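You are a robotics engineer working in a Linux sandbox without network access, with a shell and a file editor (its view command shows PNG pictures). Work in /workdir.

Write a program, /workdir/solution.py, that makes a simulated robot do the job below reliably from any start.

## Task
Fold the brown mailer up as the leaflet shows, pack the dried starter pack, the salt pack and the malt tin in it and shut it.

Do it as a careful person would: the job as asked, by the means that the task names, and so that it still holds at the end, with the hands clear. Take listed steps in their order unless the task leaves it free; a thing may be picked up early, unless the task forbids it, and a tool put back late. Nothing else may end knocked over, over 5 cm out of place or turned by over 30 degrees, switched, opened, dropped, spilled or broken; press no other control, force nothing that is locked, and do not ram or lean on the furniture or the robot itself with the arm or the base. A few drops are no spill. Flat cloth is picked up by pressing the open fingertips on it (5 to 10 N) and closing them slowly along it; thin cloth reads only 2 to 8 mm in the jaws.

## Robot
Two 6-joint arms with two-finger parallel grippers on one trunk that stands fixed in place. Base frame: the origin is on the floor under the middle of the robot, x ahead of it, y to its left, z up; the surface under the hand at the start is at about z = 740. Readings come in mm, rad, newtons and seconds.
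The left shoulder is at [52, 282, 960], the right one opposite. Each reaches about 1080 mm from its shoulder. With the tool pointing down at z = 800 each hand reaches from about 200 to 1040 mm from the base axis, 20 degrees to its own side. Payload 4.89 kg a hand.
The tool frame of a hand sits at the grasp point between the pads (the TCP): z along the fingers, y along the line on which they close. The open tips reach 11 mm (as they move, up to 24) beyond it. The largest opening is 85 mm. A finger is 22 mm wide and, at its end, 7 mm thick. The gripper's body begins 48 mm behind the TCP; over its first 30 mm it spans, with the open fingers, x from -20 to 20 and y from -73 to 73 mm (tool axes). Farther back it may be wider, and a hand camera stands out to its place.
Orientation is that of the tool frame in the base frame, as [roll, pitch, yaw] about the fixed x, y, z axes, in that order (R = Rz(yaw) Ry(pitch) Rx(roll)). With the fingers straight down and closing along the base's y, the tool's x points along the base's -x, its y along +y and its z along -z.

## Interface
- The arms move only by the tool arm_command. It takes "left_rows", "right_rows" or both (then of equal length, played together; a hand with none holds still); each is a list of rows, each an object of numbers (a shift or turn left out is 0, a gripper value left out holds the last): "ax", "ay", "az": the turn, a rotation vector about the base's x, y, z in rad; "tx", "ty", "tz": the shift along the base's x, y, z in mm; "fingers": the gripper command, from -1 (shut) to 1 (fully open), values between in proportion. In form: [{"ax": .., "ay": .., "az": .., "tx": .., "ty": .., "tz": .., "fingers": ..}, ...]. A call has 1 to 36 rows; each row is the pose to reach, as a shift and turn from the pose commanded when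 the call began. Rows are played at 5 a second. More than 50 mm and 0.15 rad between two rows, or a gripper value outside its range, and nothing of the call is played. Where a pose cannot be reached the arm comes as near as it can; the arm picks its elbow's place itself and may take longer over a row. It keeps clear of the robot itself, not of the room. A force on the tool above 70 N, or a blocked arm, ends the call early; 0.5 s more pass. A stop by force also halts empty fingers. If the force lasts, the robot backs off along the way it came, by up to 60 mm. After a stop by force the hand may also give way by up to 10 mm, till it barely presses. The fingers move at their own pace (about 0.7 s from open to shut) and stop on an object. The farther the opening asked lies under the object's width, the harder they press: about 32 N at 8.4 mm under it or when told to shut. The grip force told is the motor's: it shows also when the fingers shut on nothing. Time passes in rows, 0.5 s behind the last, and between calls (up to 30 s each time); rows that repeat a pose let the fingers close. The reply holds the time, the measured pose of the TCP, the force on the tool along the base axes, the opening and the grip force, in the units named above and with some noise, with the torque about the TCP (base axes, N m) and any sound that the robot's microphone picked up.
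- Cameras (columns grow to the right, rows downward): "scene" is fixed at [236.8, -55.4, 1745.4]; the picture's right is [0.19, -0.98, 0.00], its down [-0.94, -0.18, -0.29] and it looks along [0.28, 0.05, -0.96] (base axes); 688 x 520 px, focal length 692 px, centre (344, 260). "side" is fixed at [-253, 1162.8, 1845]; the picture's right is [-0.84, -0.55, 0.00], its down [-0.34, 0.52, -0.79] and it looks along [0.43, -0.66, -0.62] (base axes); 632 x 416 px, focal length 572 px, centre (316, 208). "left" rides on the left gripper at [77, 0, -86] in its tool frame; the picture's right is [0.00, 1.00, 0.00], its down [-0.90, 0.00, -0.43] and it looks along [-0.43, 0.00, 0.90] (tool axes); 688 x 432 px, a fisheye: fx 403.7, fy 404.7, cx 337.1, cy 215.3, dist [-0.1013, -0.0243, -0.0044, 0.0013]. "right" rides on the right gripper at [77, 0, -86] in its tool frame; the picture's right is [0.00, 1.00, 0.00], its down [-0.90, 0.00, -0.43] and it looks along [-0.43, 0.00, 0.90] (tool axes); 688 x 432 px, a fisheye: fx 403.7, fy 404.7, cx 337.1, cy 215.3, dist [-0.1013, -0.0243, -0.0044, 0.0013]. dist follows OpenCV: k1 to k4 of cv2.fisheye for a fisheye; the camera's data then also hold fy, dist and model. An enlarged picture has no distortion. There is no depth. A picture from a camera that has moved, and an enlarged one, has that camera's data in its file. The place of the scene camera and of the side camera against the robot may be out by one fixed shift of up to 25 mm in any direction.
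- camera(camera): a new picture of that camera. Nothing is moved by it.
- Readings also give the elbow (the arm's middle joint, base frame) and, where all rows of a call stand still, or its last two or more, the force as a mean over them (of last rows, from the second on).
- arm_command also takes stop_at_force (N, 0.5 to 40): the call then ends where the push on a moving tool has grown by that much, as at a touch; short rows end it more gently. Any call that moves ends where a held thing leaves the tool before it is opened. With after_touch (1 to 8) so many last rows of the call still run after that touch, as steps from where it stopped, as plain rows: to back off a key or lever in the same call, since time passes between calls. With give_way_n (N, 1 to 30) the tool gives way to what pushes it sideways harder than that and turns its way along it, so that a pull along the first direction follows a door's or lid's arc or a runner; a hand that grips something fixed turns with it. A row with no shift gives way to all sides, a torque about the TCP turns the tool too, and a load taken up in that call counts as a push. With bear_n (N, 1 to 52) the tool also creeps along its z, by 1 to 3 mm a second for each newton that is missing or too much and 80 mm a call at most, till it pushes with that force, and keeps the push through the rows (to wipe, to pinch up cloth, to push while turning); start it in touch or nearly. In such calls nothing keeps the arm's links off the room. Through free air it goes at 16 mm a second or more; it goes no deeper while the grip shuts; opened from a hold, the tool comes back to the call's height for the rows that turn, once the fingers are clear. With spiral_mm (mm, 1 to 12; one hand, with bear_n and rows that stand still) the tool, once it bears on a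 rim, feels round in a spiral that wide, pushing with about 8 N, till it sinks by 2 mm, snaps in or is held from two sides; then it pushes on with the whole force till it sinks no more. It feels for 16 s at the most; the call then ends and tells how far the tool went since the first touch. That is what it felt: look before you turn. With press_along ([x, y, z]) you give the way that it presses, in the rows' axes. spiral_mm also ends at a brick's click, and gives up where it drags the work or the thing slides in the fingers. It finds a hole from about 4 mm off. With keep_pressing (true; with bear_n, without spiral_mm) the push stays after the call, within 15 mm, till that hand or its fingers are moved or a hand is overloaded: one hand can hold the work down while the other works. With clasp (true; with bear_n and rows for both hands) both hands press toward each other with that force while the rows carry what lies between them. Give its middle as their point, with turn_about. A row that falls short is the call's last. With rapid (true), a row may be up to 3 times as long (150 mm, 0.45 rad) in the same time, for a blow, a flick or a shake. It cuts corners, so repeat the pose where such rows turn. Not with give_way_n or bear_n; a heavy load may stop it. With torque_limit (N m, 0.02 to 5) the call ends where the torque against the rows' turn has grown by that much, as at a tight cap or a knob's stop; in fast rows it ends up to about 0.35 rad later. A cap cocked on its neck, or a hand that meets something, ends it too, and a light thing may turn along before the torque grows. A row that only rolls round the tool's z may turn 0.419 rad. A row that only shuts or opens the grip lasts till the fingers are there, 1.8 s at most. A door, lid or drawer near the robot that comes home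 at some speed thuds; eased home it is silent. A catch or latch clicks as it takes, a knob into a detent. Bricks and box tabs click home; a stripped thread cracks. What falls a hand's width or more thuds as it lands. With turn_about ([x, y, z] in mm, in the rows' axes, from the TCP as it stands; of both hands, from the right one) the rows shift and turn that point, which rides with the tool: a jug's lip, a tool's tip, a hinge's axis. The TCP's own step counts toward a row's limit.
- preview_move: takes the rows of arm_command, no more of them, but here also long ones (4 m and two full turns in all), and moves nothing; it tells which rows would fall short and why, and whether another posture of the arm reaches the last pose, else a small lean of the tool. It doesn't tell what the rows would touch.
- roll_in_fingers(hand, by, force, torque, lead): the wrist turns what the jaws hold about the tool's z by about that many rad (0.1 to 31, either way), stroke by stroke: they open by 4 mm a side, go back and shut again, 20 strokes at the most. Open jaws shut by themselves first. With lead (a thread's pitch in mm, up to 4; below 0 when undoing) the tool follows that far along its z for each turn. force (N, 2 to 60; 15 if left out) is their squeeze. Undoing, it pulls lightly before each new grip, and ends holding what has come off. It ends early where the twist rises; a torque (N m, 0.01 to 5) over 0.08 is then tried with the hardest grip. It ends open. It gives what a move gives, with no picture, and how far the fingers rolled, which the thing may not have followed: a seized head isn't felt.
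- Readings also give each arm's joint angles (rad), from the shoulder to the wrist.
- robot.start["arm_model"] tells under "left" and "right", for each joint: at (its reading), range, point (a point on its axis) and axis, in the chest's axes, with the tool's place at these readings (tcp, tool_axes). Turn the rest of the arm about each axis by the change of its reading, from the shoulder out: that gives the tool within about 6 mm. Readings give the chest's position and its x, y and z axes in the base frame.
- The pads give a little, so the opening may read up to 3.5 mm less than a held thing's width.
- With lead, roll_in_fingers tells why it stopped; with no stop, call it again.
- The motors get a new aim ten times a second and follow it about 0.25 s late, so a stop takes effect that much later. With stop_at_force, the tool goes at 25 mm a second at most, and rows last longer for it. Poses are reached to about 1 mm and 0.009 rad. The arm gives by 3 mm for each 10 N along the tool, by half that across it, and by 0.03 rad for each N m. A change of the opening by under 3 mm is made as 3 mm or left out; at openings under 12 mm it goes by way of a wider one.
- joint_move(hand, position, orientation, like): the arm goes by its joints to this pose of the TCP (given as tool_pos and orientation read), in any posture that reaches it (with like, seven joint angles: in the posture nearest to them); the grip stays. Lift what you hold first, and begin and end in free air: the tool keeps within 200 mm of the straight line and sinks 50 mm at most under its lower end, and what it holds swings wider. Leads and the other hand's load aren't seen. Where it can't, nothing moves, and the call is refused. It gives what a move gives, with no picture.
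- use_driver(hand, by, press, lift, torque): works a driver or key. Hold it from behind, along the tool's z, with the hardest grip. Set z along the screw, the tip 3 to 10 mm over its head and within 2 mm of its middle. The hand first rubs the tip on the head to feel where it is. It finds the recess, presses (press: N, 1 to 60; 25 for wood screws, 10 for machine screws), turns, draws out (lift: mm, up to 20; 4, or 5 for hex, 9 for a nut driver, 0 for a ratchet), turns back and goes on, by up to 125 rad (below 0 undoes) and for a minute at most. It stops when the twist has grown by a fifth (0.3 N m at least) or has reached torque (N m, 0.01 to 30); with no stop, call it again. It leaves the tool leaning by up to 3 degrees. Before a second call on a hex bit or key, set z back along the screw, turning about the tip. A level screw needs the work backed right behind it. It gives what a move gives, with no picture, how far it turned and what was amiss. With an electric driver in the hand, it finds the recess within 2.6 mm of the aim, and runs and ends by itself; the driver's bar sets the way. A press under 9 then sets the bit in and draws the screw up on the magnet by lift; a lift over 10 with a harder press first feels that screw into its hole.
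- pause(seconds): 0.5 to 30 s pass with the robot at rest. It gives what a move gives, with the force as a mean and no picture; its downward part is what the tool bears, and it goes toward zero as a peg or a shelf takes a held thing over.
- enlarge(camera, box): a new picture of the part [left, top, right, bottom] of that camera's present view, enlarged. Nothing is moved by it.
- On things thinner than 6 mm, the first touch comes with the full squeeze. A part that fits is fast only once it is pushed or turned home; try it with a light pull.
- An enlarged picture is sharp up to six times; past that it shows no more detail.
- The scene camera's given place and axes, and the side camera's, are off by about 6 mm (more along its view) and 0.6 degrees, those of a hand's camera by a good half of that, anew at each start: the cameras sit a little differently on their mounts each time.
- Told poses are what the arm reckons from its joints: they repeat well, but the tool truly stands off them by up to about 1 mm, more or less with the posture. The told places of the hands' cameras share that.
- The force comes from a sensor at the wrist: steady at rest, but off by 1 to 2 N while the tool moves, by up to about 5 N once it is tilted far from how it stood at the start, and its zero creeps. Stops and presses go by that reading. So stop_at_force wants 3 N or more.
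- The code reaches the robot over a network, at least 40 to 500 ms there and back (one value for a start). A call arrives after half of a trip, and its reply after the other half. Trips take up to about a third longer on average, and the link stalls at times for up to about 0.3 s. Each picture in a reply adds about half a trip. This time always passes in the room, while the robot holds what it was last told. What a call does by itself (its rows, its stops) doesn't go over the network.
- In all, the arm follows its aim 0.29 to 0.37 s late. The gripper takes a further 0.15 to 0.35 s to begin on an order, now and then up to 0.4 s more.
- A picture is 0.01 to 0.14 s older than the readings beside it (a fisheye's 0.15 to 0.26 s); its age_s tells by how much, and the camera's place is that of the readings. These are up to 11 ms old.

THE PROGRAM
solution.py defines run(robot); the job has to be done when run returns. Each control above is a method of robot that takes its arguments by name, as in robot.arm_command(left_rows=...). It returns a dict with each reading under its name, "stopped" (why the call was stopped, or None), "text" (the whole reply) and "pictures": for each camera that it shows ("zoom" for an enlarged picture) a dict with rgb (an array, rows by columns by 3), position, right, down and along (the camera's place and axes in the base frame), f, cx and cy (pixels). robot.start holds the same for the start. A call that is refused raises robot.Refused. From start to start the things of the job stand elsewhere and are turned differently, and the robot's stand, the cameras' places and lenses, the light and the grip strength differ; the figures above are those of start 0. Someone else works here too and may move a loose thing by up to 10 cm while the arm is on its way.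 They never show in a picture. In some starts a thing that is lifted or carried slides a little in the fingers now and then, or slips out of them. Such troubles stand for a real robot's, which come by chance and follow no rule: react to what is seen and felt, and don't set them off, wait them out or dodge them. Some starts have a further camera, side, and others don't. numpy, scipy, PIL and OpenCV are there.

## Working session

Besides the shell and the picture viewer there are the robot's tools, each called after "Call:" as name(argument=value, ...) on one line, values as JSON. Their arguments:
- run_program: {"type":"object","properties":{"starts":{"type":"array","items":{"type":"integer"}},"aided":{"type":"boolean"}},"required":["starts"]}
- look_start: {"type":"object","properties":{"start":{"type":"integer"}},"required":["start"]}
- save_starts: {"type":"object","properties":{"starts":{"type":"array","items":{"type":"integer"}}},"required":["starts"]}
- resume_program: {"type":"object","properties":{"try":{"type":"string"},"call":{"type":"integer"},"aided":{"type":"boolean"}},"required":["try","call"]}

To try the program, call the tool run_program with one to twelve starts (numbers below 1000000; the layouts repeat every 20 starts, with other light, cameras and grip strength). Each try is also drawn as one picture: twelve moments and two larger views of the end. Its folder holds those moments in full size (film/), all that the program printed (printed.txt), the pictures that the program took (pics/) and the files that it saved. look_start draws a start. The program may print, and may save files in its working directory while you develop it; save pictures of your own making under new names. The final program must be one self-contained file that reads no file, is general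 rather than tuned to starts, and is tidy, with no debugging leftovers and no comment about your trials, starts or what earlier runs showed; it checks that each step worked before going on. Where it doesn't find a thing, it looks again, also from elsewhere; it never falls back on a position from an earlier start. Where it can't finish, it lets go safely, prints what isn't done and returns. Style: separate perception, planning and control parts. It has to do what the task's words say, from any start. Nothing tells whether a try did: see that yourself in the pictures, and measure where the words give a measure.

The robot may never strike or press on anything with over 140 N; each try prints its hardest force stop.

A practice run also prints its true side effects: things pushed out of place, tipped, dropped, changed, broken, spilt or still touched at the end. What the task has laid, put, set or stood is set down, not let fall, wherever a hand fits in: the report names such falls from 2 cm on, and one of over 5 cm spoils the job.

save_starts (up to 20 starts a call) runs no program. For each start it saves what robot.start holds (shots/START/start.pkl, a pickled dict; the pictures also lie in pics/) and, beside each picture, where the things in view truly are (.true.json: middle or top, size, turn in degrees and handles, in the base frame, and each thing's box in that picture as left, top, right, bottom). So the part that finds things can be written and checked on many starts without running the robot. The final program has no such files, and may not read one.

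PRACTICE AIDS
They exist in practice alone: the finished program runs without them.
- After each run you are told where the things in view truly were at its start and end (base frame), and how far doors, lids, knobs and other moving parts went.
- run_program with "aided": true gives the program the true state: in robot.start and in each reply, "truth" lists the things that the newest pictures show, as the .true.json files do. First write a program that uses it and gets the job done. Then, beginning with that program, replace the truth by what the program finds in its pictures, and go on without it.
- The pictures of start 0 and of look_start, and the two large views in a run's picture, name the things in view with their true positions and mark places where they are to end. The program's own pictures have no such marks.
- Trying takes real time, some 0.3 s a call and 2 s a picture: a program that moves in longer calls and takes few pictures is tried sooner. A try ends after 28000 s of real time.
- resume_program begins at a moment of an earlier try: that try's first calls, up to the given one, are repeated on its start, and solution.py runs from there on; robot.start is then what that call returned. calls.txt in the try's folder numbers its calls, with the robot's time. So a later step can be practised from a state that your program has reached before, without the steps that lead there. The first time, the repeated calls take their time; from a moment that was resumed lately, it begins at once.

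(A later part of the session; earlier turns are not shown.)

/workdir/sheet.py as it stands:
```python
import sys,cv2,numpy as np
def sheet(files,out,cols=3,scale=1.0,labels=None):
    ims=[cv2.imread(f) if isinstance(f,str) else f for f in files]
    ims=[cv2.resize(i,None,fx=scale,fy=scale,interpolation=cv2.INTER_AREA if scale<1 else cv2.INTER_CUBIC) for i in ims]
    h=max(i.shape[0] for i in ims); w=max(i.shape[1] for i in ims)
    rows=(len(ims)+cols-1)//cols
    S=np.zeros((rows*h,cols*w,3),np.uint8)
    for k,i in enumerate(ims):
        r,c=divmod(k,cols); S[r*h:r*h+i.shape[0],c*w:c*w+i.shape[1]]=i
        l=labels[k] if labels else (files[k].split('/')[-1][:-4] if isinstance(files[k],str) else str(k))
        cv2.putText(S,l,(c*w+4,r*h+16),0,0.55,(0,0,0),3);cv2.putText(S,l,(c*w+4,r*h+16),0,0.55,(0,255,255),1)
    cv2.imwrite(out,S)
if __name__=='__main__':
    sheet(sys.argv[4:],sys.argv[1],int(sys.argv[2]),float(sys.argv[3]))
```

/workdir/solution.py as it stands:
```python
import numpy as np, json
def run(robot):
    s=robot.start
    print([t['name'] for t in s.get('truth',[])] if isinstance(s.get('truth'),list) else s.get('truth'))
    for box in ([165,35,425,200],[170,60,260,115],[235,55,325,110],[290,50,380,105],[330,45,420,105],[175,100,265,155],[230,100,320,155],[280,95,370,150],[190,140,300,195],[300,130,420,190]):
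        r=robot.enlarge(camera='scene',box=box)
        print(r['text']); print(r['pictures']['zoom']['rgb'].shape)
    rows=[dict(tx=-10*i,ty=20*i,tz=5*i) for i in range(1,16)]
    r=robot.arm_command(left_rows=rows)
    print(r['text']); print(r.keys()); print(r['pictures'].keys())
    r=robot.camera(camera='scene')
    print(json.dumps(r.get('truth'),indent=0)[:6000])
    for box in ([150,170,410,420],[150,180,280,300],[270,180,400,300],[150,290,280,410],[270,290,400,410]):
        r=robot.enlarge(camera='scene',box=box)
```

Call:
run_program(starts=[1], aided=true)

```text
start 1: the program ran to its end; ended at 7 s after 17 calls; force stops 0; side effects: none; picture: runs/002_start1/film.png
truly, at the start (base frame, mm): brown mailer middle [558.0, 76.0, 741.0], turned 34.0 degrees; dried starter pack middle [604.0, -110.0, 748.0], turned 169.0 degrees; brown mailer inside top [556.0, 80.0, 743.0], turned 34.0 degrees; salt pack middle [504.0, -219.0, 748.0], turned -39.0 degrees; malt tin middle [591.0, -244.0, 748.0], turned 177.0 degrees; leaflet middle [804.0, -540.0, 873.0], turned -90.0 degrees; lid disc middle [590.0, -410.0, 750.0], turned -90.0 degrees; raisin jar middle [525.0, -540.0, 799.0], turned -90.0 degrees; jar seal middle [495.0, -400.0, 745.0], turned -90.0 degrees; brown mailer back wall middle [512.0, 144.0, 741.0], turned to -0.0 degrees (shut 90.0, open 0.0); brown mailer right back ear middle [606.0, 206.0, 741.0], turned to 0.0 degrees (shut 90.0, open 0.0); brown mailer lid middle [466.0, 211.0, 741.0], turned to -0.0 degrees (shut 90.0, open 0.0); brown mailer right outer wall middle [660.0, 146.0, 741.0], turned to -0.0 degrees (shut 90.0, open 0.0); brown mailer right lid wing middle [553.0, 269.0, 741.0], turned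 to 0.0 degrees (shut 90.0, open 0.0); brown mailer left back ear middle [420.0, 80.0, 741.0], turned to 0.0 degrees (shut 90.0, open 0.0); brown mailer front wall middle [604.0, 9.0, 741.0], turned to 0.0 degrees (shut 90.0, open 0.0)
truly, at the end (base frame, mm): brown mailer middle [558.0, 76.0, 741.0], turned 34.0 degrees; dried starter pack middle [604.0, -110.0, 748.0], turned 169.0 degrees; brown mailer inside top [556.0, 80.0, 743.0], turned 34.0 degrees; salt pack middle [504.0, -219.0, 748.0], turned -39.0 degrees; malt tin middle [591.0, -244.0, 748.0], turned 177.0 degrees; leaflet middle [804.0, -540.0, 873.0], turned -90.0 degrees; lid disc middle [590.0, -410.0, 750.0], turned -90.0 degrees; raisin jar middle [525.0, -540.0, 799.0], turned -90.0 degrees; jar seal middle [495.0, -400.0, 745.0], turned -90.0 degrees; stoneware weight middle [405.0, -410.0, 752.0], turned -90.0 degrees; bored bung middle [405.0, -495.0, 749.0], turned -90.0 degrees; airlock block middle [590.0, -670.0, 750.0], turned -90.0 degrees; airlock bell middle [405.0, -590.0, 755.0], turned -90.0 degrees; brown mailer tuck flap middle [423.0, 274.0, 741.0], turned to -0.0 degrees (shut 90.0, open 0.0); leaflet middle [833.0, -13.0, 873.0], turned -100.0 degrees
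truly, parts that move: brown mailer back wall turns from 90 (shut) to 0 (open) degrees: -0 at the start, -0 to -0 on the way, -0 at the end; brown mailer right back ear turns from 90 (shut) to 0 (open) degrees: 0 at the start, 0 to 0 on the way, 0 at the end; brown mailer lid turns from 90 (shut) to 0 (open) degrees: -0 at the start, -0 to -0 on the way, -0 at the end; brown mailer right outer wall turns from 90 (shut) to 0 (open) degrees: -0 at the start, -0 to -0 on the way, -0 at the end; brown mailer right lid wing turns from 90 (shut) to 0 (open) degrees: 0 at the start, 0 to 0 on the way, 0 at the end; brown mailer left back ear turns from 90 (shut) to 0 (open) degrees: 0 at the start, 0 to 0 on the way, 0 at the end; brown mailer front wall turns from 90 (shut) to 0 (open) degrees: 0 at the start, 0 to 0 on the way, 0 at the end; brown mailer tuck flap turns from 90 (shut) to 0 (open) degrees: -0 at the start, -0 to -0 on the way, -0 at the end
ue', 'right_gripper_width', 'right_gripper_force', 'right_joint angles', 'right_elbow', "left joints allow a turn about the tool's z of", 'chest position', 'chest axes', 'truth', 'pictures'])
dict_keys([])
[
{
"name": "brown mailer",
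"centre": [
558.0,
76.0,
741.0
],
"size": [
186.0,
103.0,
3.0
],
"yaw": 34.0,
"tilt": 0,
"foot_top_z": [
740.0,
743.0
]
},
{
"name": "dried starter pack",
"centre": [
604.0,
-110.0,
748.0
],
"size": [
70.0,
45.0,
17.0
],
"yaw": 169.0,
"tilt": 0,
"foot_top_z": [
740.0,
757.0
]
},
{
"name": "brown mailer inside",
"top": [
556.0,
80.0,
743.0
],
"size": [
142.0,
76.0
],
"yaw": 34.0
},
{
"name": "salt pack",
"centre": [
504.0,
-219.0,
748.0
],
"size": [
65.0,
40.0,
17.0
],
"yaw": -39.0,
"tilt": 0,
"foot_top_z": [
740.0,
757.0
]
},
{
"name": "malt tin",
"centre": [
591.0,
-244.0,
748.0
],
"size": [
46.0,
46.0,
17.0
],
"yaw": 177.0,
"tilt": 0,
"foot_top_z": [
740.0,
757.0
]
},
{
"name": "leaflet",
"centre": [
804.0,
-540.0,
873.0
],
"size": [
420.0,
193.0,
265.0
],
"yaw": -90.0,
"tilt": 0,
"foot_top_z": [
740.0,
1005.0
]
},
{
"name": "lid disc",
"centre": [
590.0,
-410.0,
750.0
],
"size": [
54.0,
54.0,
21.0
],
"yaw": -90.0,
"tilt": 0,
"foot_top_z": [
740.0,
761.0
]
},
{
"name": "raisin jar",
"centre": [
525.0,
-540.0,
799.0
],
"size": [
80.0,
80.0,
118.0
],
"yaw": -90.0,
"tilt": 0,
"foot_top_z": [
740.0,
858.0
]
},
{
"name": "jar seal",
"centre": [
495.0,
-400.0,
745.0
],
"size": [
54.0,
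54.0,
10.0
],
"yaw": -90.0,
"tilt": 0,
"foot_top_z": [
740.0,
749.0
]
},
{
"name": "stoneware weight",
"centre": [
405.0,
-410.0,
752.0
],
"size": [
42.0,
42.0,
24.0
],
"yaw": -90.0,
"tilt": 0,
"foot_top_z": [
740.0,
763.0
]
},
{
"name": "bored bung",
"centre": [
405.0,
-495.0,
749.0
],
"size": [
26.0,
25.0,
19.0
],
"yaw": -90.0,
"tilt": 0,
"foot_top_z": [
740.0,
759.0
]
},
{
"name": "airlock block",
"centre": [
590.0,
-670.0,
750.0
],
"size": [
48.0,
48.0,
20.0
],
"yaw": -90.0,
"tilt": 0,
"foot_top_z": [
740.0,
760.0
]
},
{
"name": "airlock bell",
"centre": [
405.0,
-590.0,
755.0
],
"size": [
20.0,
20.0,
30.0
],
"yaw": -90.0,
"tilt": 0,
"foot_top_z": [
740.0,
770.0
]
},
{
"name": "brown mailer tuck flap",
"centre": [
423.0,
274.0,
741.0
],
"handles": [
[
412.0,
290.0,
741.0
]
],
"moves": "turns",
"axis": [
0.83,
0.56,
0.0
],
"pivot": [
438.0,
252.0,
741.0
],
"now": -0.0,
"shut_open": [
90.0,
0.0
]
},
{
"name": "leaflet",
"centre": [
833.0,
-13.0,
873.0
],
"size": [
420.0,
193.0,
265.0
],
"yaw": -100.0,
"tilt": 0,
"foot_top_z": [
740.0,
1005.0
]
}
]
```

```bash
cd /workdir; ls runs/002_start1 runs/002_start1/*/; head -c 3500 runs/002_start1/printed.txt; cat runs/002_start1/calls.txt
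```

```text
runs/002_start1:
calls.txt
film
film.png
pics
printed.txt
solution.py

runs/002_start1/film/:
00_0s.png
01_0s.png
02_6s.png
03_6s.png
04_6s.png
05_6s.png
06_6s.png
07_6s.png
08_6s.png
09_6s.png
10_7s.png
11_7s.png

runs/002_start1/pics/:
000_left.json
000_left.png
000_right.json
000_right.png
000_scene.json
000_scene.png
000_side.json
000_side.png
001_zoom.json
001_zoom.png
002_zoom.json
002_zoom.png
003_zoom.json
003_zoom.png
004_zoom.json
004_zoom.png
005_zoom.json
005_zoom.png
006_zoom.json
006_zoom.png
007_zoom.json
007_zoom.png
008_zoom.json
008_zoom.png
009_zoom.json
009_zoom.png
010_zoom.json
010_zoom.png
013_scene.json
013_scene.png
014_zoom.json
014_zoom.png
015_zoom.json
015_zoom.png
016_zoom.json
016_zoom.png
017_zoom.json
017_zoom.png
018_zoom.json
018_zoom.png
['brown mailer', 'dried starter pack', 'brown mailer inside', 'salt pack', 'malt tin', 'leaflet', 'lid disc', 'raisin jar', 'jar seal', 'brown mailer back wall', 'brown mailer right back ear', 'brown mailer lid', 'brown mailer right outer wall', 'brown mailer right lid wing', 'brown mailer left back ear', 'brown mailer front wall']
2.65 times; it has an f, cx and cy of its own
(520, 688, 3)
7.64 times; it has an f, cx and cy of its own
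(520, 688, 3)
7.64 times; it has an f, cx and cy of its own
(520, 688, 3)
7.64 times; it has an f, cx and cy of its own
(520, 688, 3)
7.64 times; it has an f, cx and cy of its own
(520, 688, 3)
7.64 times; it has an f, cx and cy of its own
(520, 688, 3)
7.64 times; it has an f, cx and cy of its own
(520, 688, 3)
7.64 times; it has an f, cx and cy of its own
(520, 688, 3)
6.25 times; it has an f, cx and cy of its own
(520, 688, 3)
5.73 times; it has an f, cx and cy of its own
(520, 688, 3)
time: 5.6
left_tool_pos: [392.7, 438.8, 1140.2]
left_orientation: [-3.14, 0.002, -3.141]
left_force: [0.5, 0.3, -0.5]
left_ft_torque: [-0.04, 0.07, 0.0]
left_gripper_width: 85.2
left_gripper_force: 0.1
left_joint angles: [-0.473, -0.452, 0.0, 1.922, 1.47, 1.567, -0.473]
left_elbow: [-102.1, 328.9, 1342.1]
right_tool_pos: [669.6, -387.9, 1014.2]
right_orientation: [3.141, 0.0, -3.141]
right_force: [0.1, -0.1, -0.1]
right_ft_torque: [0.02, 0.02, 0.0]
right_gripper_width: 85.2
right_gripper_force: 0.0
right_joint angles: [-0.169, 0.286, 0.0, 1.574, 1.861, 1.571, -0.169]
right_elbow: [179.0, -433.0, 1368.3]
left joints allow a turn about the tool's z of: [2.443, -3.491]
chest position: [-0.0, -0.1, 960.0]
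chest axes: [[1.0, 0.0, 0.0], [0.0, 1.0, 0.0], [0.0, 0.0, 1.0]]
dict_keys(['stopped', 'text', 'time', 'left_tool_pos', 'left_orientation', 'left_force', 'left_ft_torque', 'left_gripper_width', 'left_gripper_force', 'left_joint angles', 'left_elbow', 'right_tool_pos', 'right_orientation', 'right_force', 'right_ft_torque', 'right_gripper_width', 'right_gripper_force', 'right_joint angles', 'right_elbow', "left joints allow a turn about the tool's z of", 'chest position', 'chest axes', 'truth', 'pictures'])
dict_keys([])
[
{
"name": "brown mailer",
"centre": [
558.0,
76.0,
741.0
],
"size": [
186.0,
103.0,
3.0
],
"yaw": 34.0,
"tilt": 0,
"foot_top_z": [
740.0,
743.0
]
},
{
"name": "dried starter pack",
"centre": [
604.0,
-110.0,
748.0
],
"size": [
70.0,
45.0,
17.0
],
"yaw": 169.0,
"tilt": 0,
"foot_top_z": [
740.0,
757.0
]
},
{
"name": "brown mailer inside",
"top": [
556.0,
80.0,
743.0
],
"size": [
142.0,
76.0
],
"yaw": 34.0
},
{
"name": "salt pack",
"centre": [
504.0,
-219.0,
748.0
],
"size": [
65.0,
40.0,
17.0
],
"yaw": -39.0,
"tilt": 0,
"foot_top_z": [
740.0,
757.0
]
},
{
"name": "malt tin",
"centre": [
591.0,
-244.0,
748.0
],
"size": [
46.0,
46.0,
17.0
],
"yaw": 177.0,
"tilt": 0,
"foot_top_z": [
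740.0,
757.0
]
},
{
"name": "leaflet",
"centre": [
804.0,
-540.0,
873.0
],
"size": [
420.0,
193.0,
265.0
],
"yaw": -90.0,
"tilt": 0,
"foot_top_z": [
740.0,
1005.0
]
},
{
"name": "lid disc",
"centre": [
590.0,
-410.0,
750.0
],
"size": [
54.0,
54.0,
21.0
],
"yaw": -90.0,
"tilt": 0,
"foot_top_z": [
740.0,
761.0
]
},
{
"name": "raisin jar",
"centre": [
525.0,
-540.0,
799.0
],
"size": [
80.0,
80.0,
118.0
],
"yaw": -90.0,
"tilt": 0,
"foot_top_z": [
740.0,
858.0
]
},
{
"name": "jar seal",
"centre": [
495.0,
-400.0,
745.0
],
"size": [
54.0,
54.0,
10.0
],
"yaw": -90.0,
"tilt": 0,
"foot_top_z": [
740.0,
749.0
]
},
{
"name": "stoneware weight",
1 0.1 s enlarge
2 0.3 s enlarge
3 0.5 s enlarge
4 0.7 s enlarge
5 0.8 s enlarge
6 1.0 s enlarge
7 1.2 s enlarge
8 1.4 s enlarge
9 1.6 s enlarge
10 1.8 s enlarge
11 5.6 s arm_command
12 5.7 s camera
13 5.9 s enlarge
14 6.1 s enlarge
15 6.3 s enlarge
16 6.5 s enlarge
17 6.7 s enlarge
```

```bash
cd /workdir; python3 sheet.py view/a.png 3 0.95 runs/002_start1/pics/00[1-9]_zoom.png;  python3 sheet.py view/b.png 3 0.95 runs/002_start1/pics/01[04-8]_zoom.png
```

```text
(no output)
```

View /workdir/view/a.png

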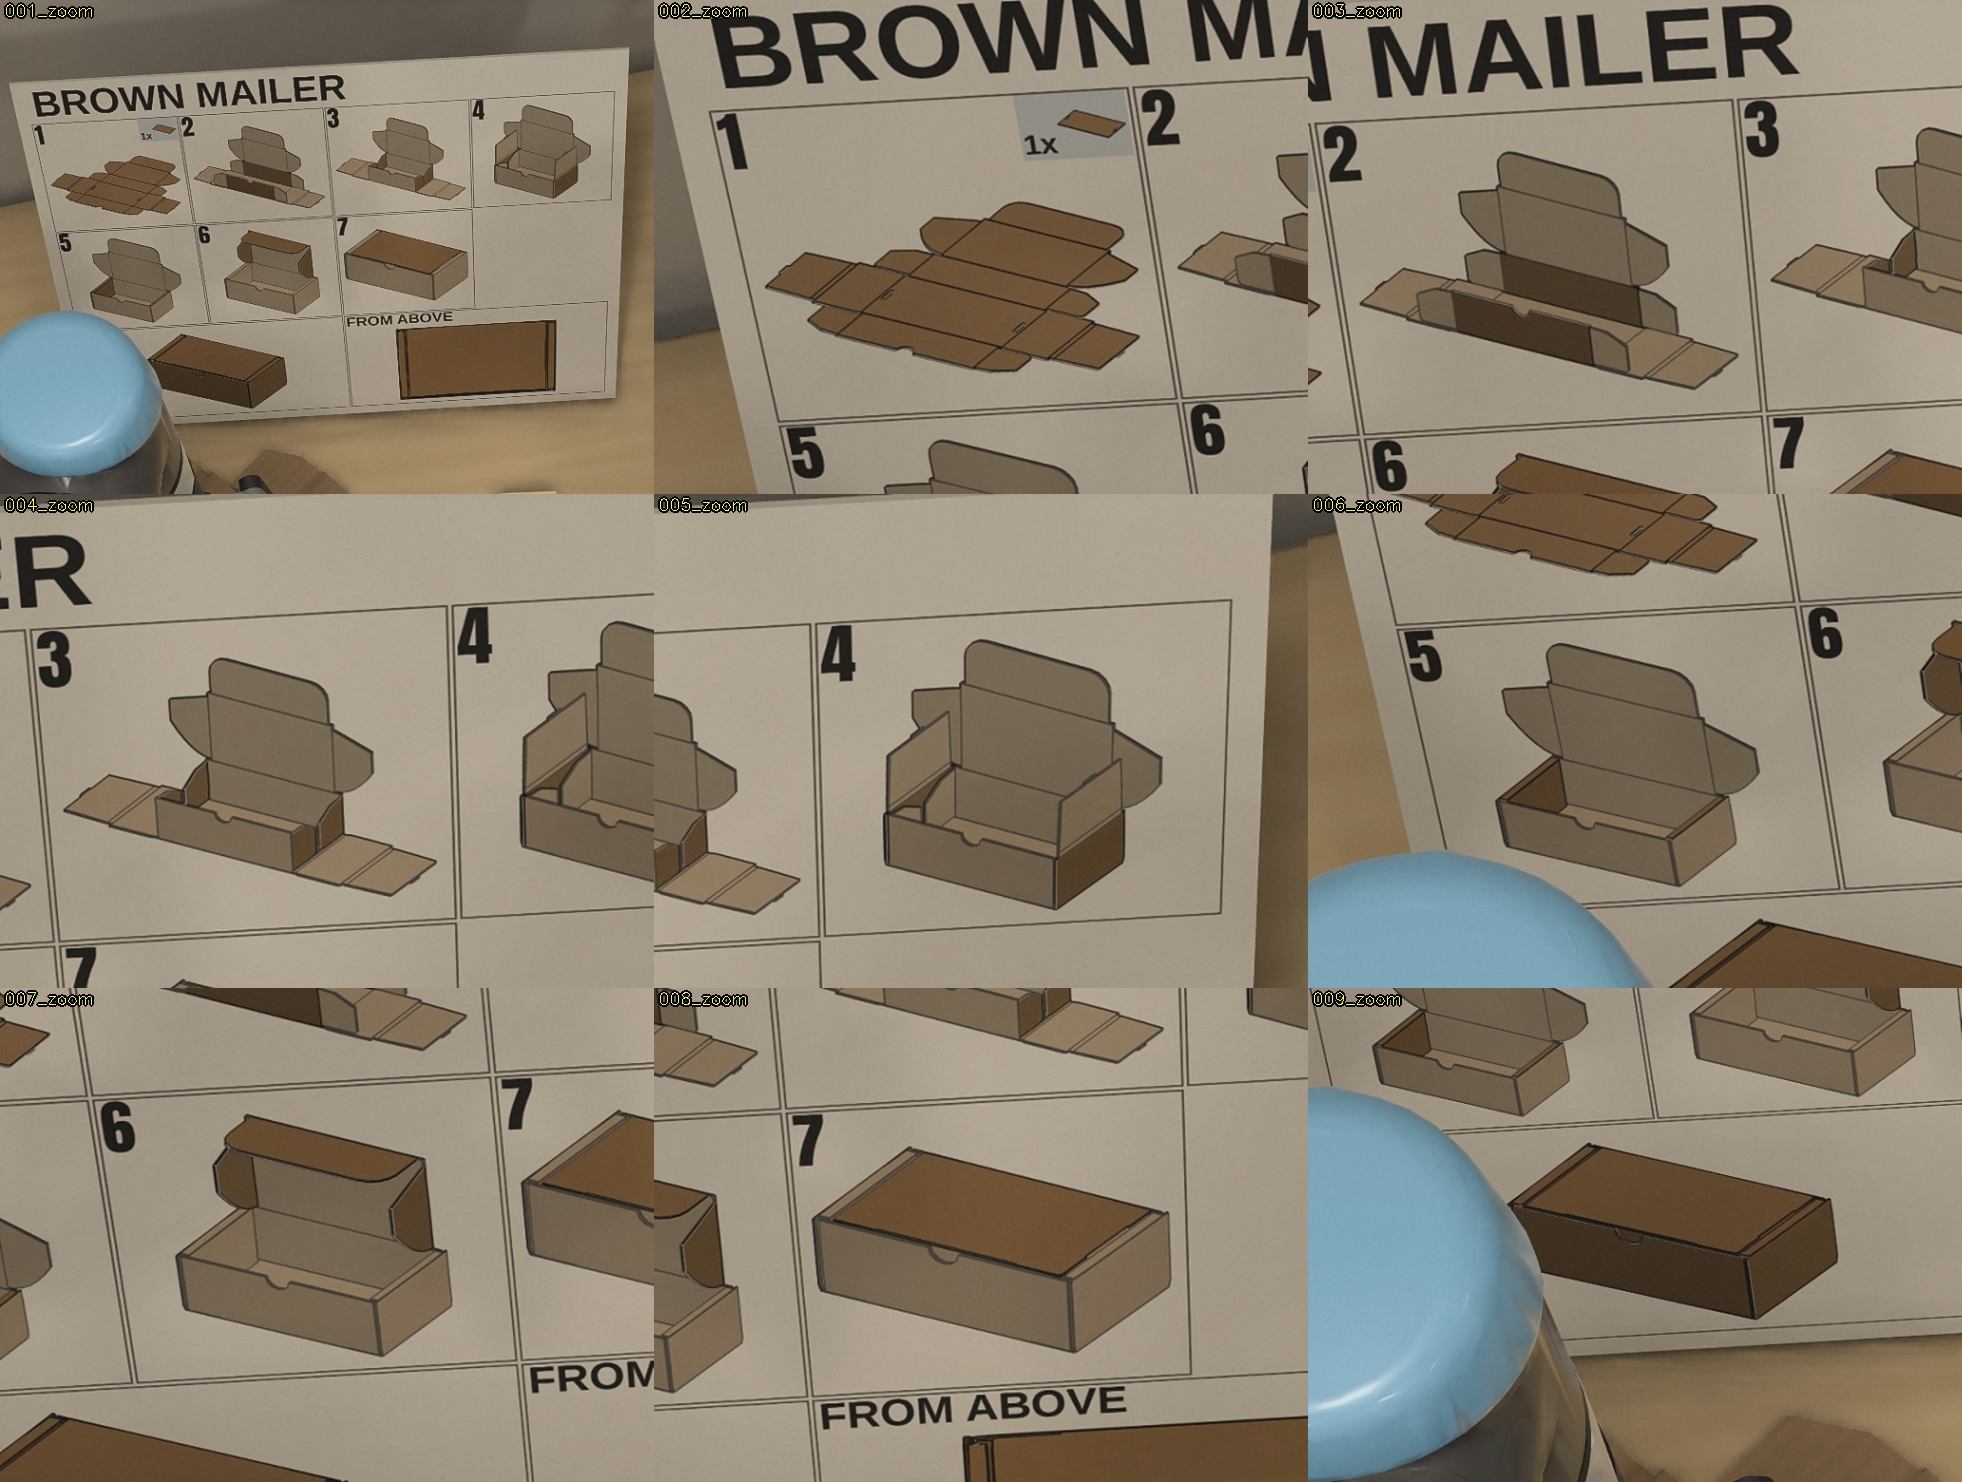

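View /workdir/view/b.png

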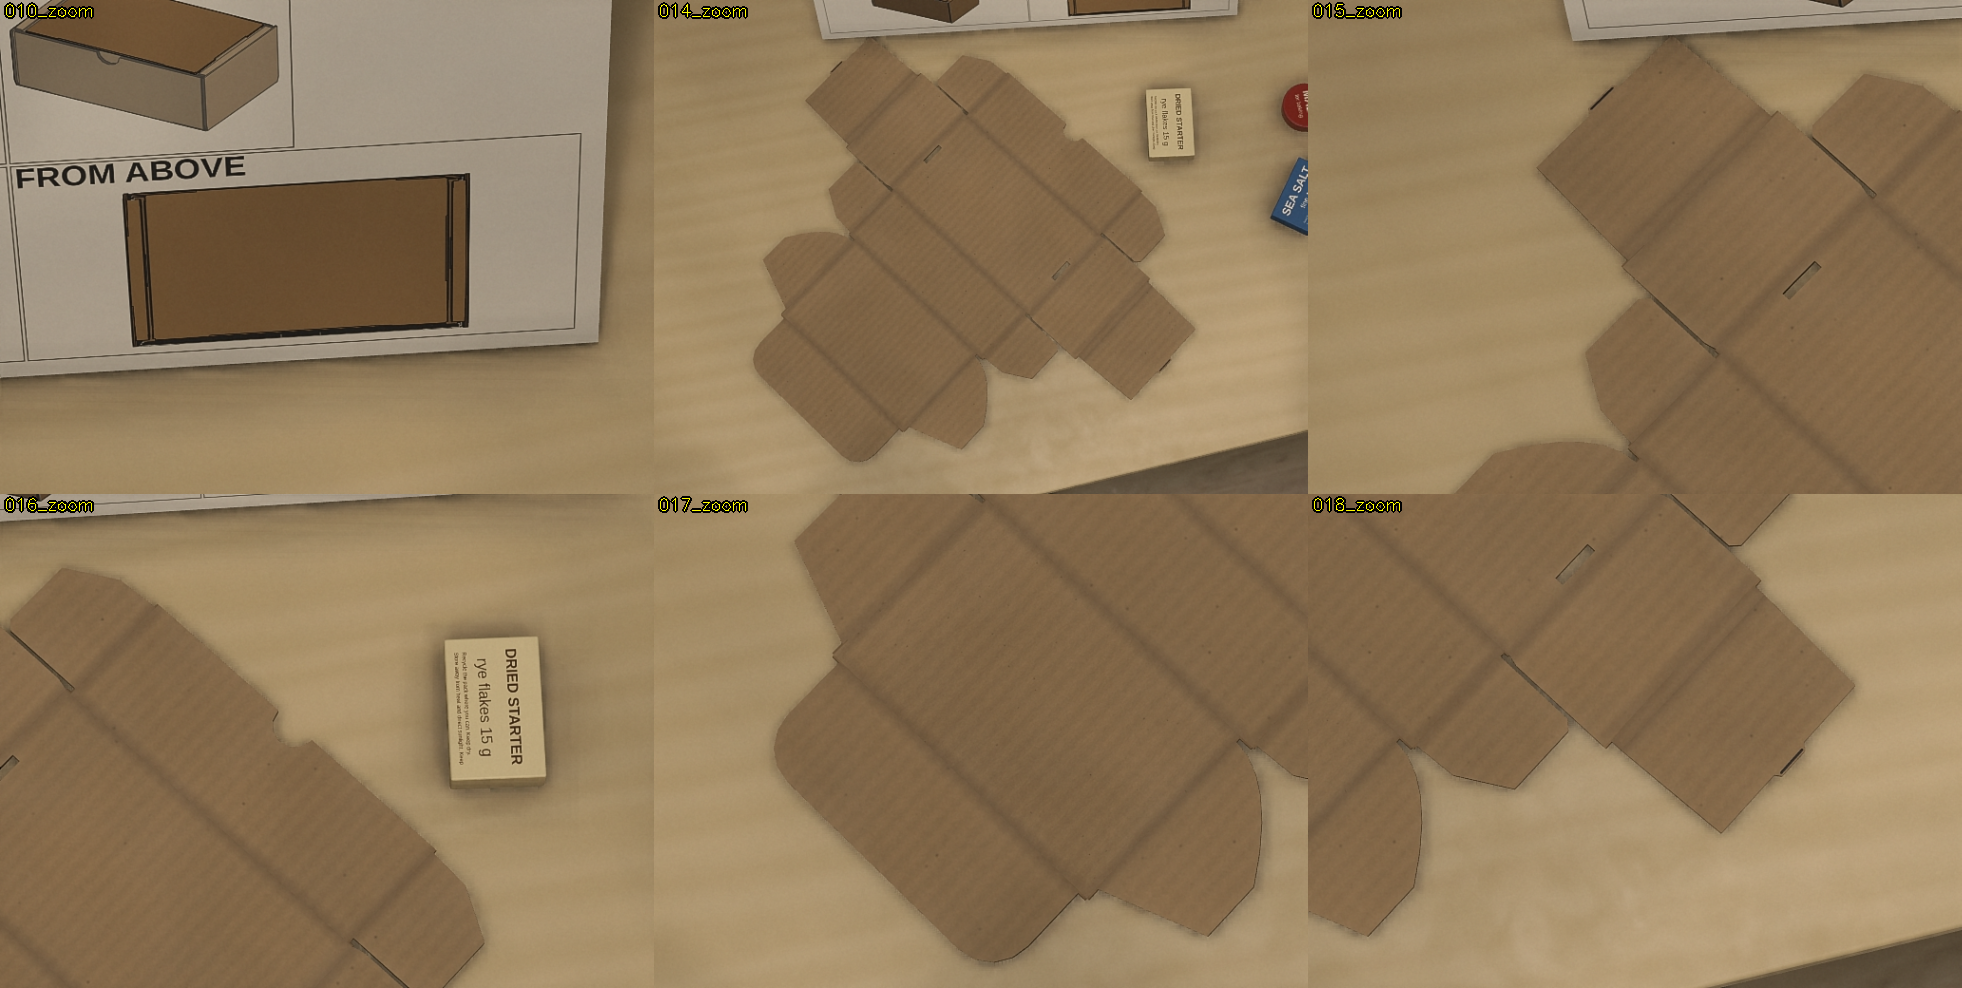

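```bash
cd /workdir; cat > geo.py <<'E'
import json,glob,numpy as np,collections
acc=collections.defaultdict(list)
for i in range(20):
    seen={}
    for f in glob.glob(f'shots/{i}/pics/*.true.json'):
        for t in json.load(open(f))['things']: seen[t['name']]=t
    m=seen['brown mailer']; c=np.array(m['centre']); a=np.radians(m['yaw'])
    R=np.array([[np.cos(a),-np.sin(a),0],[np.sin(a),np.cos(a),0],[0,0,1]])
    for n,t in seen.items():
        if 'pivot' in t:
            h=t.get('handles',[[np.nan]*3])[0]
            acc[n].append(np.r_[(np.array(t['centre'])-c)@R,(np.array(t['pivot'])-c)@R,np.array(t['axis'])@R,(np.array(h)-c)@R,t['shut_open']])
np.set_printoptions(precision=1,suppress=True,linewidth=200)
for n in sorted(acc): print(n.ljust(32),len(acc[n]),np.mean(acc[n],0))
E
python3 geo.py; cat runs/002_start1/pics/014_zoom.json; cat runs/002_start1/pics/013_scene.json
```

```text
brown mailer back wall           14 [-0.1 82.2  0.   0.  51.6  0.   1.   0.   0.   nan  nan  nan 90.   0. ]
brown mailer front wall          3 [  0.4 -81.8   0.    0.2 -51.8   0.   -1.   -0.    0.    nan   nan   nan  90.    0. ]
brown mailer left back ear       11 [-112.6   80.5    0.   -90.1   82.5    0.    -0.     1.     0.  -129.5   76.6    0.    90.     0. ]
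brown mailer left front ear      4 [-112.2  -80.7    0.   -89.8  -83.     0.    -0.     1.     0.  -129.7  -77.     0.    90.     0. ]
brown mailer left inner wall     4 [-191.2   -0.3    0.  -161.4   -0.4    0.    -0.     1.     0.  -213.2   -0.5    0.    90.     0. ]
brown mailer left lid wing       14 [-104.6  162.3    0.   -82.3  160.8    0.    -0.     1.     0.  -126.5  172.3    0.    90.     0. ]
brown mailer left outer wall     6 [-124.    -0.1    0.   -93.4   -0.3    0.    -0.     1.     0.     nan    nan    nan   90.     0. ]
brown mailer left wall top       7 [-158.    -0.4    0.  -154.5   -0.3    0.    -0.     1.     0.     nan    nan    nan   90.     0. ]
brown mailer lid                 14 [ -0.4 162.7   0.   -0.2 112.6   0.    1.    0.    0.    nan   nan   nan  90.    0. ]
brown mailer right back ear      10 [112.5  80.7   0.   89.9  83.    0.    0.   -1.    0.  129.6  77.1   0.   90.    0. ]
brown mailer right front ear     4 [112.4 -80.8   0.   90.3 -82.7   0.    0.   -1.    0.  129.5 -76.8   0.   90.    0. ]
brown mailer right inner wall    8 [190.9   0.3   0.  161.3   0.3   0.    0.   -1.    0.  213.3   0.6   0.   90.    0. ]
brown mailer right lid wing      14 [104.2 162.8   0.   81.6 161.1   0.    0.   -1.    0.  125.6 172.8   0.   90.    0. ]
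brown mailer right outer wall    8 [123.9   0.4   0.   93.4   0.4   0.    0.   -1.    0.    nan   nan   nan  90.    0. ]
brown mailer right wall top      7 [158.1   0.3   0.  154.4   0.3   0.    0.   -1.    0.    nan   nan   nan  90.    0. ]
brown mailer tuck flap           12 [ -0.3 239.4   0.   -0.4 212.2   0.    1.    0.    0.   -0.4 258.4   0.   90.    0. ]
{"position": [194.3, 32.4, 2082.7], "right": [-0.228, -0.9737, 0.0], "down": [-0.9389, 0.2199, -0.2648], "along": [0.2578, -0.0604, -0.9643], "f": 1485.8, "cx": 477.1, "cy": 187.2, "age_s": 0.039}{"position": [194.3, 32.4, 2082.7], "right": [-0.228, -0.9737, 0.0], "down": [-0.9389, 0.2199, -0.2648], "along": [0.2578, -0.0604, -0.9643], "f": 714.3, "cx": 344.0, "cy": 260.0, "age_s": 0.025}
```

View /workdir/runs/002_start1/film.png

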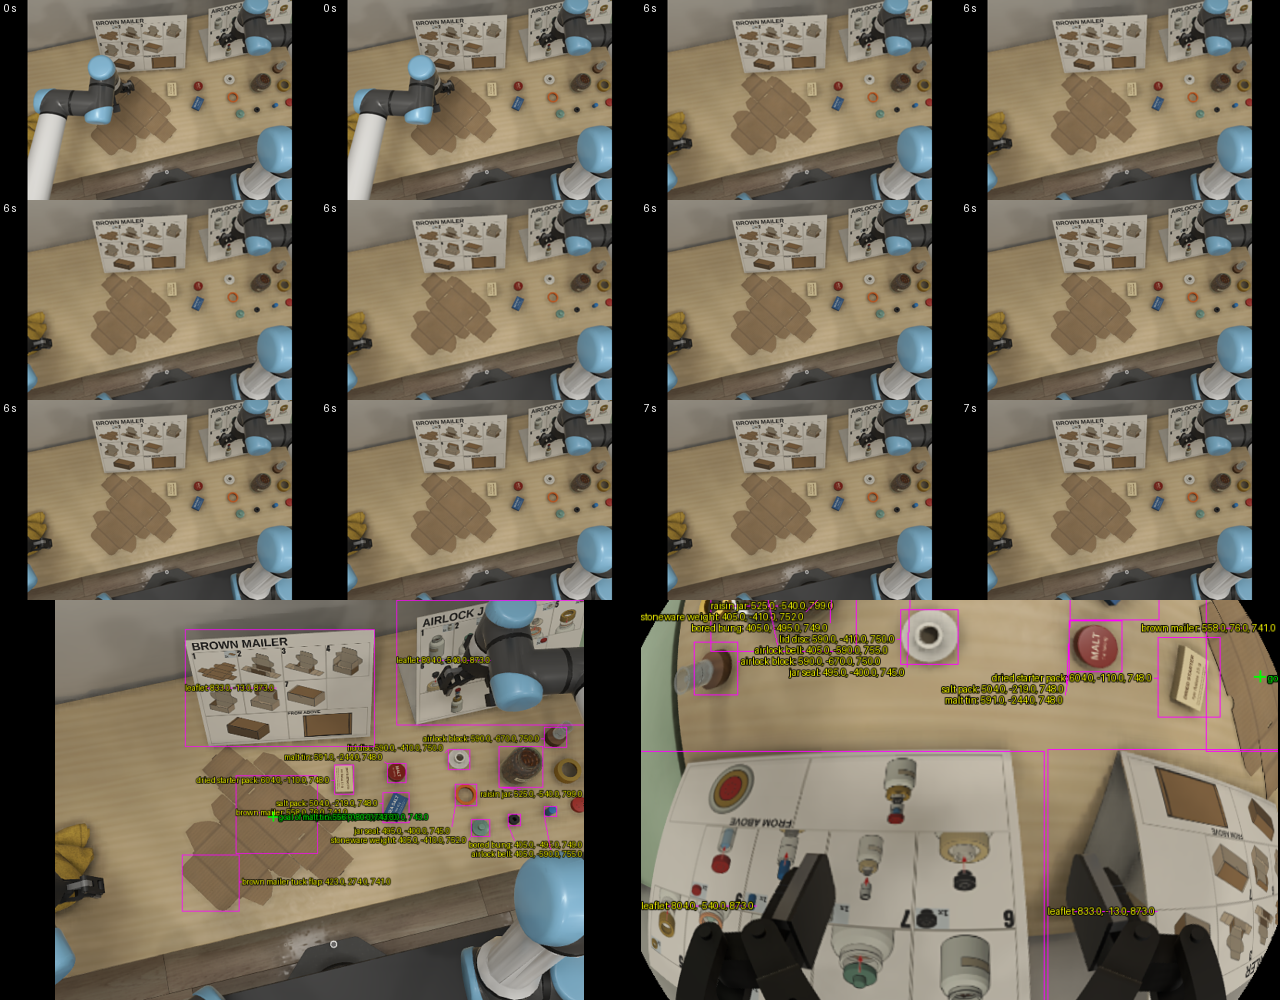

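```bash
cd /workdir; cat > rect.py <<'E'
import json,cv2,numpy as np
def load(p):
    d=json.load(open(p+'.json')); d={k:(np.array(v) if isinstance(v,list) else v) for k,v in d.items()}
    d['rgb']=cv2.imread(p+'.png')[:,:,::-1].copy(); return d
def project(c,P):
    d=P-c['position']; x=d@c['right']; y=d@c['down']; z=d@c['along']
    if c.get('model')=='fisheye':
        r=np.hypot(x,y)+1e-9; th=np.arctan2(r,z); k=c['dist']
        td=th*(1+k[0]*th**2+k[1]*th**4+k[2]*th**6+k[3]*th**8)
        return np.stack([c['f']*td*x/r+c['cx'],c['fy']*td*y/r+c['cy']],-1)
    return np.stack([c['f']*x/z+c['cx'],c['f']*y/z+c['cy']],-1)
def rect(c,cen,yaw,xr,yr,s,z):
    u=np.arange(xr[0],xr[1],1/s); v=np.arange(yr[1],yr[0],-1/s)
    U,V=np.meshgrid(u,v); a=np.radians(yaw)
    P=np.stack([cen[0]+U*np.cos(a)-V*np.sin(a),cen[1]+U*np.sin(a)+V*np.cos(a),0*U+z],-1)
    q=project(c,P).astype(np.float32)
    return cv2.remap(c['rgb'],q[...,0],q[...,1],cv2.INTER_CUBIC)
E
python3 -c "
from rect import *
out=None
for n in (14,15,16,17,18):
    c=load(f'runs/002_start1/pics/0{n}_zoom')
    r=rect(c,(558,76),34,(-260,260),(-150,300),3,742)
    if out is None: out=r
    else:
        m=cv2.erode((r.sum(2)>0).astype(np.uint8),np.ones((9,9)))>0; out[m]=r[m]
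out=cv2.convertScaleAbs(out,alpha=1.7,beta=-50)
for x in range(-250,260,50):
    cv2.line(out,((x+260)*3,0),((x+260)*3,1350),(0,0,255),1); cv2.putText(out,str(x),((x+260)*3,15),0,.5,(0,0,0))
for y in range(-150,300,50):
    cv2.line(out,(0,(300-y)*3),(1560,(300-y)*3),(0,0,255),1); cv2.putText(out,str(y),(0,(300-y)*3),0,.5,(0,0,0))
cv2.imwrite('view/a.png',out[:,:,::-1])
"
```

```text
(no output)
```

View /workdir/view/a.png

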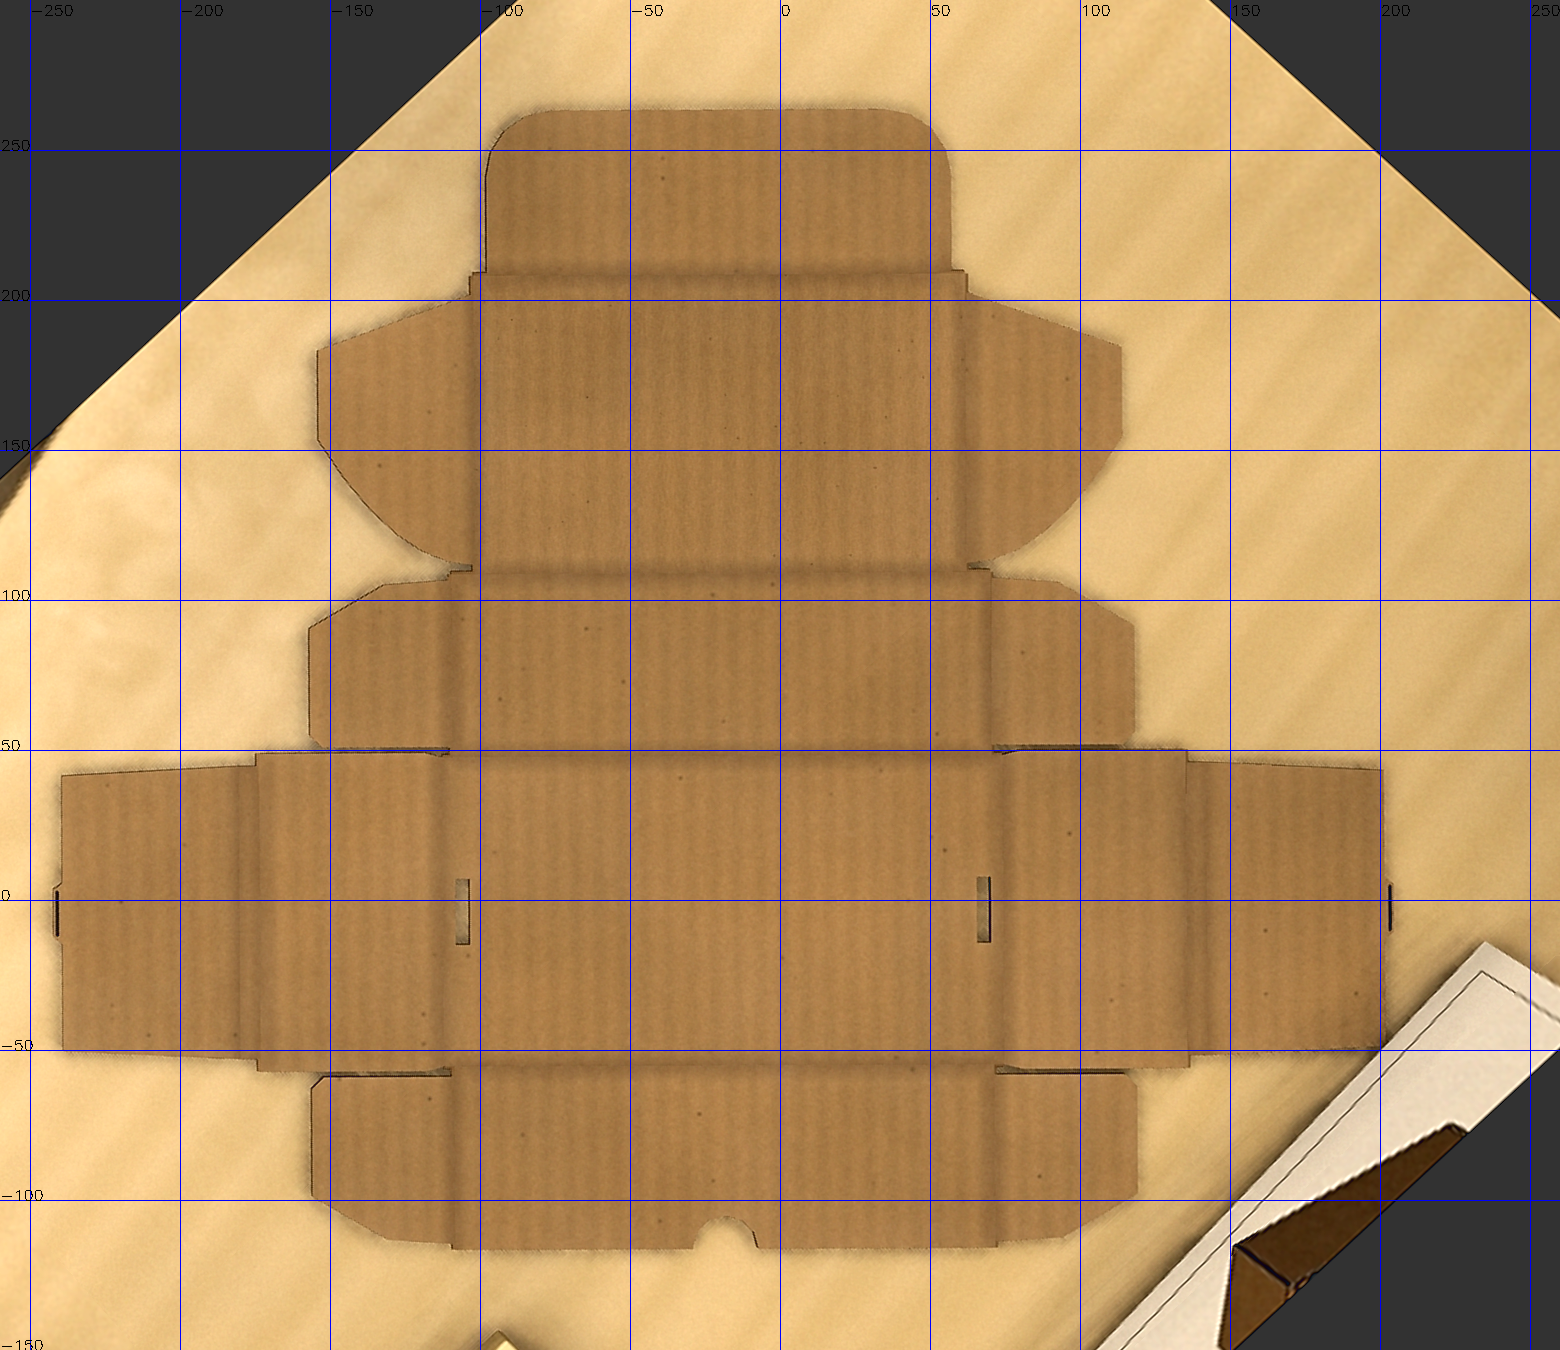

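```bash
cd /workdir; mkdir -p exp; cat > exp/lib.py <<'E'
import numpy as np, json, time, pickle
from scipy.spatial.transform import Rotation as Rot, Slerp
np.set_printoptions(precision=2, suppress=True, linewidth=200)
def unit(v):
    v=np.asarray(v,float); return v/np.linalg.norm(v)
def frame(z,y):
    z=unit(z); y=np.asarray(y,float); y=unit(y-z*(y@z)); return np.c_[np.cross(y,z),y,z]
def frame_x(z,x):
    z=unit(z); x=np.asarray(x,float); x=unit(x-z*(x@z)); return np.c_[x,np.cross(z,x),z]
def rot(axis,deg): return Rot.from_rotvec(unit(axis)*np.radians(deg)).as_matrix()
class Bot:
    def __init__(s,robot):
        s.r=robot; s.last=robot.start; s.cmd={}; s.grip={}
        for h in ('left','right'):
            s.sync(h); s.grip[h]=s.last[h+'_gripper_width']
    def meas(s,h):
        return np.array(s.last[h+'_tool_pos'],float),Rot.from_euler('xyz',s.last[h+'_orientation']).as_matrix()
    def sync(s,h): s.cmd[h]=s.meas(h)
    def force(s,h): return np.array(s.last[h+'_force'])
    def interp(s,h,wps,step,astep):
        p,R=s.cmd[h]; g=None; out=[]
        for w in wps:
            q=p if w[0] is None else np.asarray(w[0],float); Q=R if w[1] is None else w[1]
            if len(w)>2 and w[2] is not None: g=w[2]
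            rv=Rot.from_matrix(Q@R.T).as_rotvec()
            n=max(1,int(np.ceil(max(np.linalg.norm(q-p)/step,np.linalg.norm(rv)/astep)-1e-6)))
            for i in range(1,n+1):
                out.append((p+(q-p)*i/n,Rot.from_rotvec(rv*i/n).as_matrix()@R,g))
            p,R=q,Q
        return out
    def rows(s,h,seq):
        p0,R0=s.cmd[h]; rows=[]
        for p,R,g in seq:
            a=Rot.from_matrix(R@R0.T).as_rotvec(); d=p-p0
            r=dict(tx=float(d[0]),ty=float(d[1]),tz=float(d[2]),ax=float(a[0]),ay=float(a[1]),az=float(a[2]))
            if g is not None: r['fingers']=float(np.clip(g/42.5-1,-1,1))
            rows.append(r)
        return rows
    def move(s,left=None,right=None,step=40,astep=0.13,**kw):
        seq={h:s.interp(h,w,step,astep) for h,w in (('left',left),('right',right)) if w}
        n=max(len(q) for q in seq.values())
        for h in seq: seq[h]+= [seq[h][-1]]*(n-len(seq[h]))
        for i in range(0,n,36):
            s.last=s.r.arm_command(**{h+'_rows':s.rows(h,q[i:i+36]) for h,q in seq.items()},**kw)
            if s.last['stopped'] or any(k in kw for k in('bear_n','give_way_n')):
                if s.last['stopped']: print('  STOP',s.last['stopped'])
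                for h in seq: s.sync(h)
                if s.last['stopped']: break
            else:
                for h,q in seq.items():
                    s.cmd[h]=q[i:i+36][-1][:2]
                    e=np.linalg.norm(s.meas(h)[0]-s.cmd[h][0])
                    if e>6: print('  off by',h,round(e,1),s.extra())
        x=s.extra()
        if x: print('   >',x)
        return s.last
    def extra(s):
        return ' | '.join(l for l in s.last['text'].split('\n') if not l.startswith(('time','left_','right_','chest','left joints allow','right joints allow')))
    def show(s,tag,hs=('left','right')):
        print(tag,'t=%.1f'%s.last['time'],*[f"{h[0].upper()} p={s.meas(h)[0]} f={s.force(h)} w={s.last[h+'_gripper_width']}" for h in hs])
    def truth(s,r=None):
        return {t['name'].replace('brown mailer ',''):t for t in (r or s.last).get('truth',[])}
E
cat > exp/e1.py <<'E'
def project(c,P):
    d=np.asarray(P)-c['position']; return np.array([c['f']*(d@c['right'])/(d@c['along'])+c['cx'],c['f']*(d@c['down'])/(d@c['along'])+c['cy']])
def run(robot):
    b=Bot(robot); sc=robot.start['pictures']['scene']
    P=np.array([400,0,1100.])
    b.move(right=[([450,-500,1050],None)],left=[([500,250,1100],None)])
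    for R in (frame([0,-1,0],[1,0,0]),frame([0,-1,0],[0,0,1])):
        b.move(left=[(P,R)]); b.show('at'); print(b.last['left_orientation'],b.last['left_joint angles'])
        for g in (85,40,0):
            b.move(left=[(None,None,g)]*5); b.show(g)
            c=project(sc,P+[0,70,0]); w=0.6*sc['f']*300/np.linalg.norm(P-sc['position'])
            r=robot.enlarge(camera='scene',box=[int(c[0]-w),int(c[1]-w*.75),int(c[0]+w),int(c[1]+w*.75)])
        c=project(sc,P+[0,150,0]); w*=2
        r=robot.enlarge(camera='scene',box=[max(0,int(c[0]-w)),max(0,int(c[1]-w*.75)),min(688,int(c[0]+w)),min(520,int(c[1]+w*.75))])
    b.move(left=[([450,500,1100],frame([0,0,-1],[0,1,0]))])
    c=project(sc,[400,126,740]); w=170
    r=robot.enlarge(camera='scene',box=[max(0,int(c[0]-w)),max(0,int(c[1]-w*.75)),min(688,int(c[0]+w)),min(520,int(c[1]+w*.75))])
    print(list(b.truth(r)))
    r=robot.camera(camera='scene');print(list(b.truth(r)))
    r=robot.pause(seconds=0.5);print(list(b.truth(r)))
E
cat exp/lib.py exp/e1.py > solution.py
```

```text
(no output)
```

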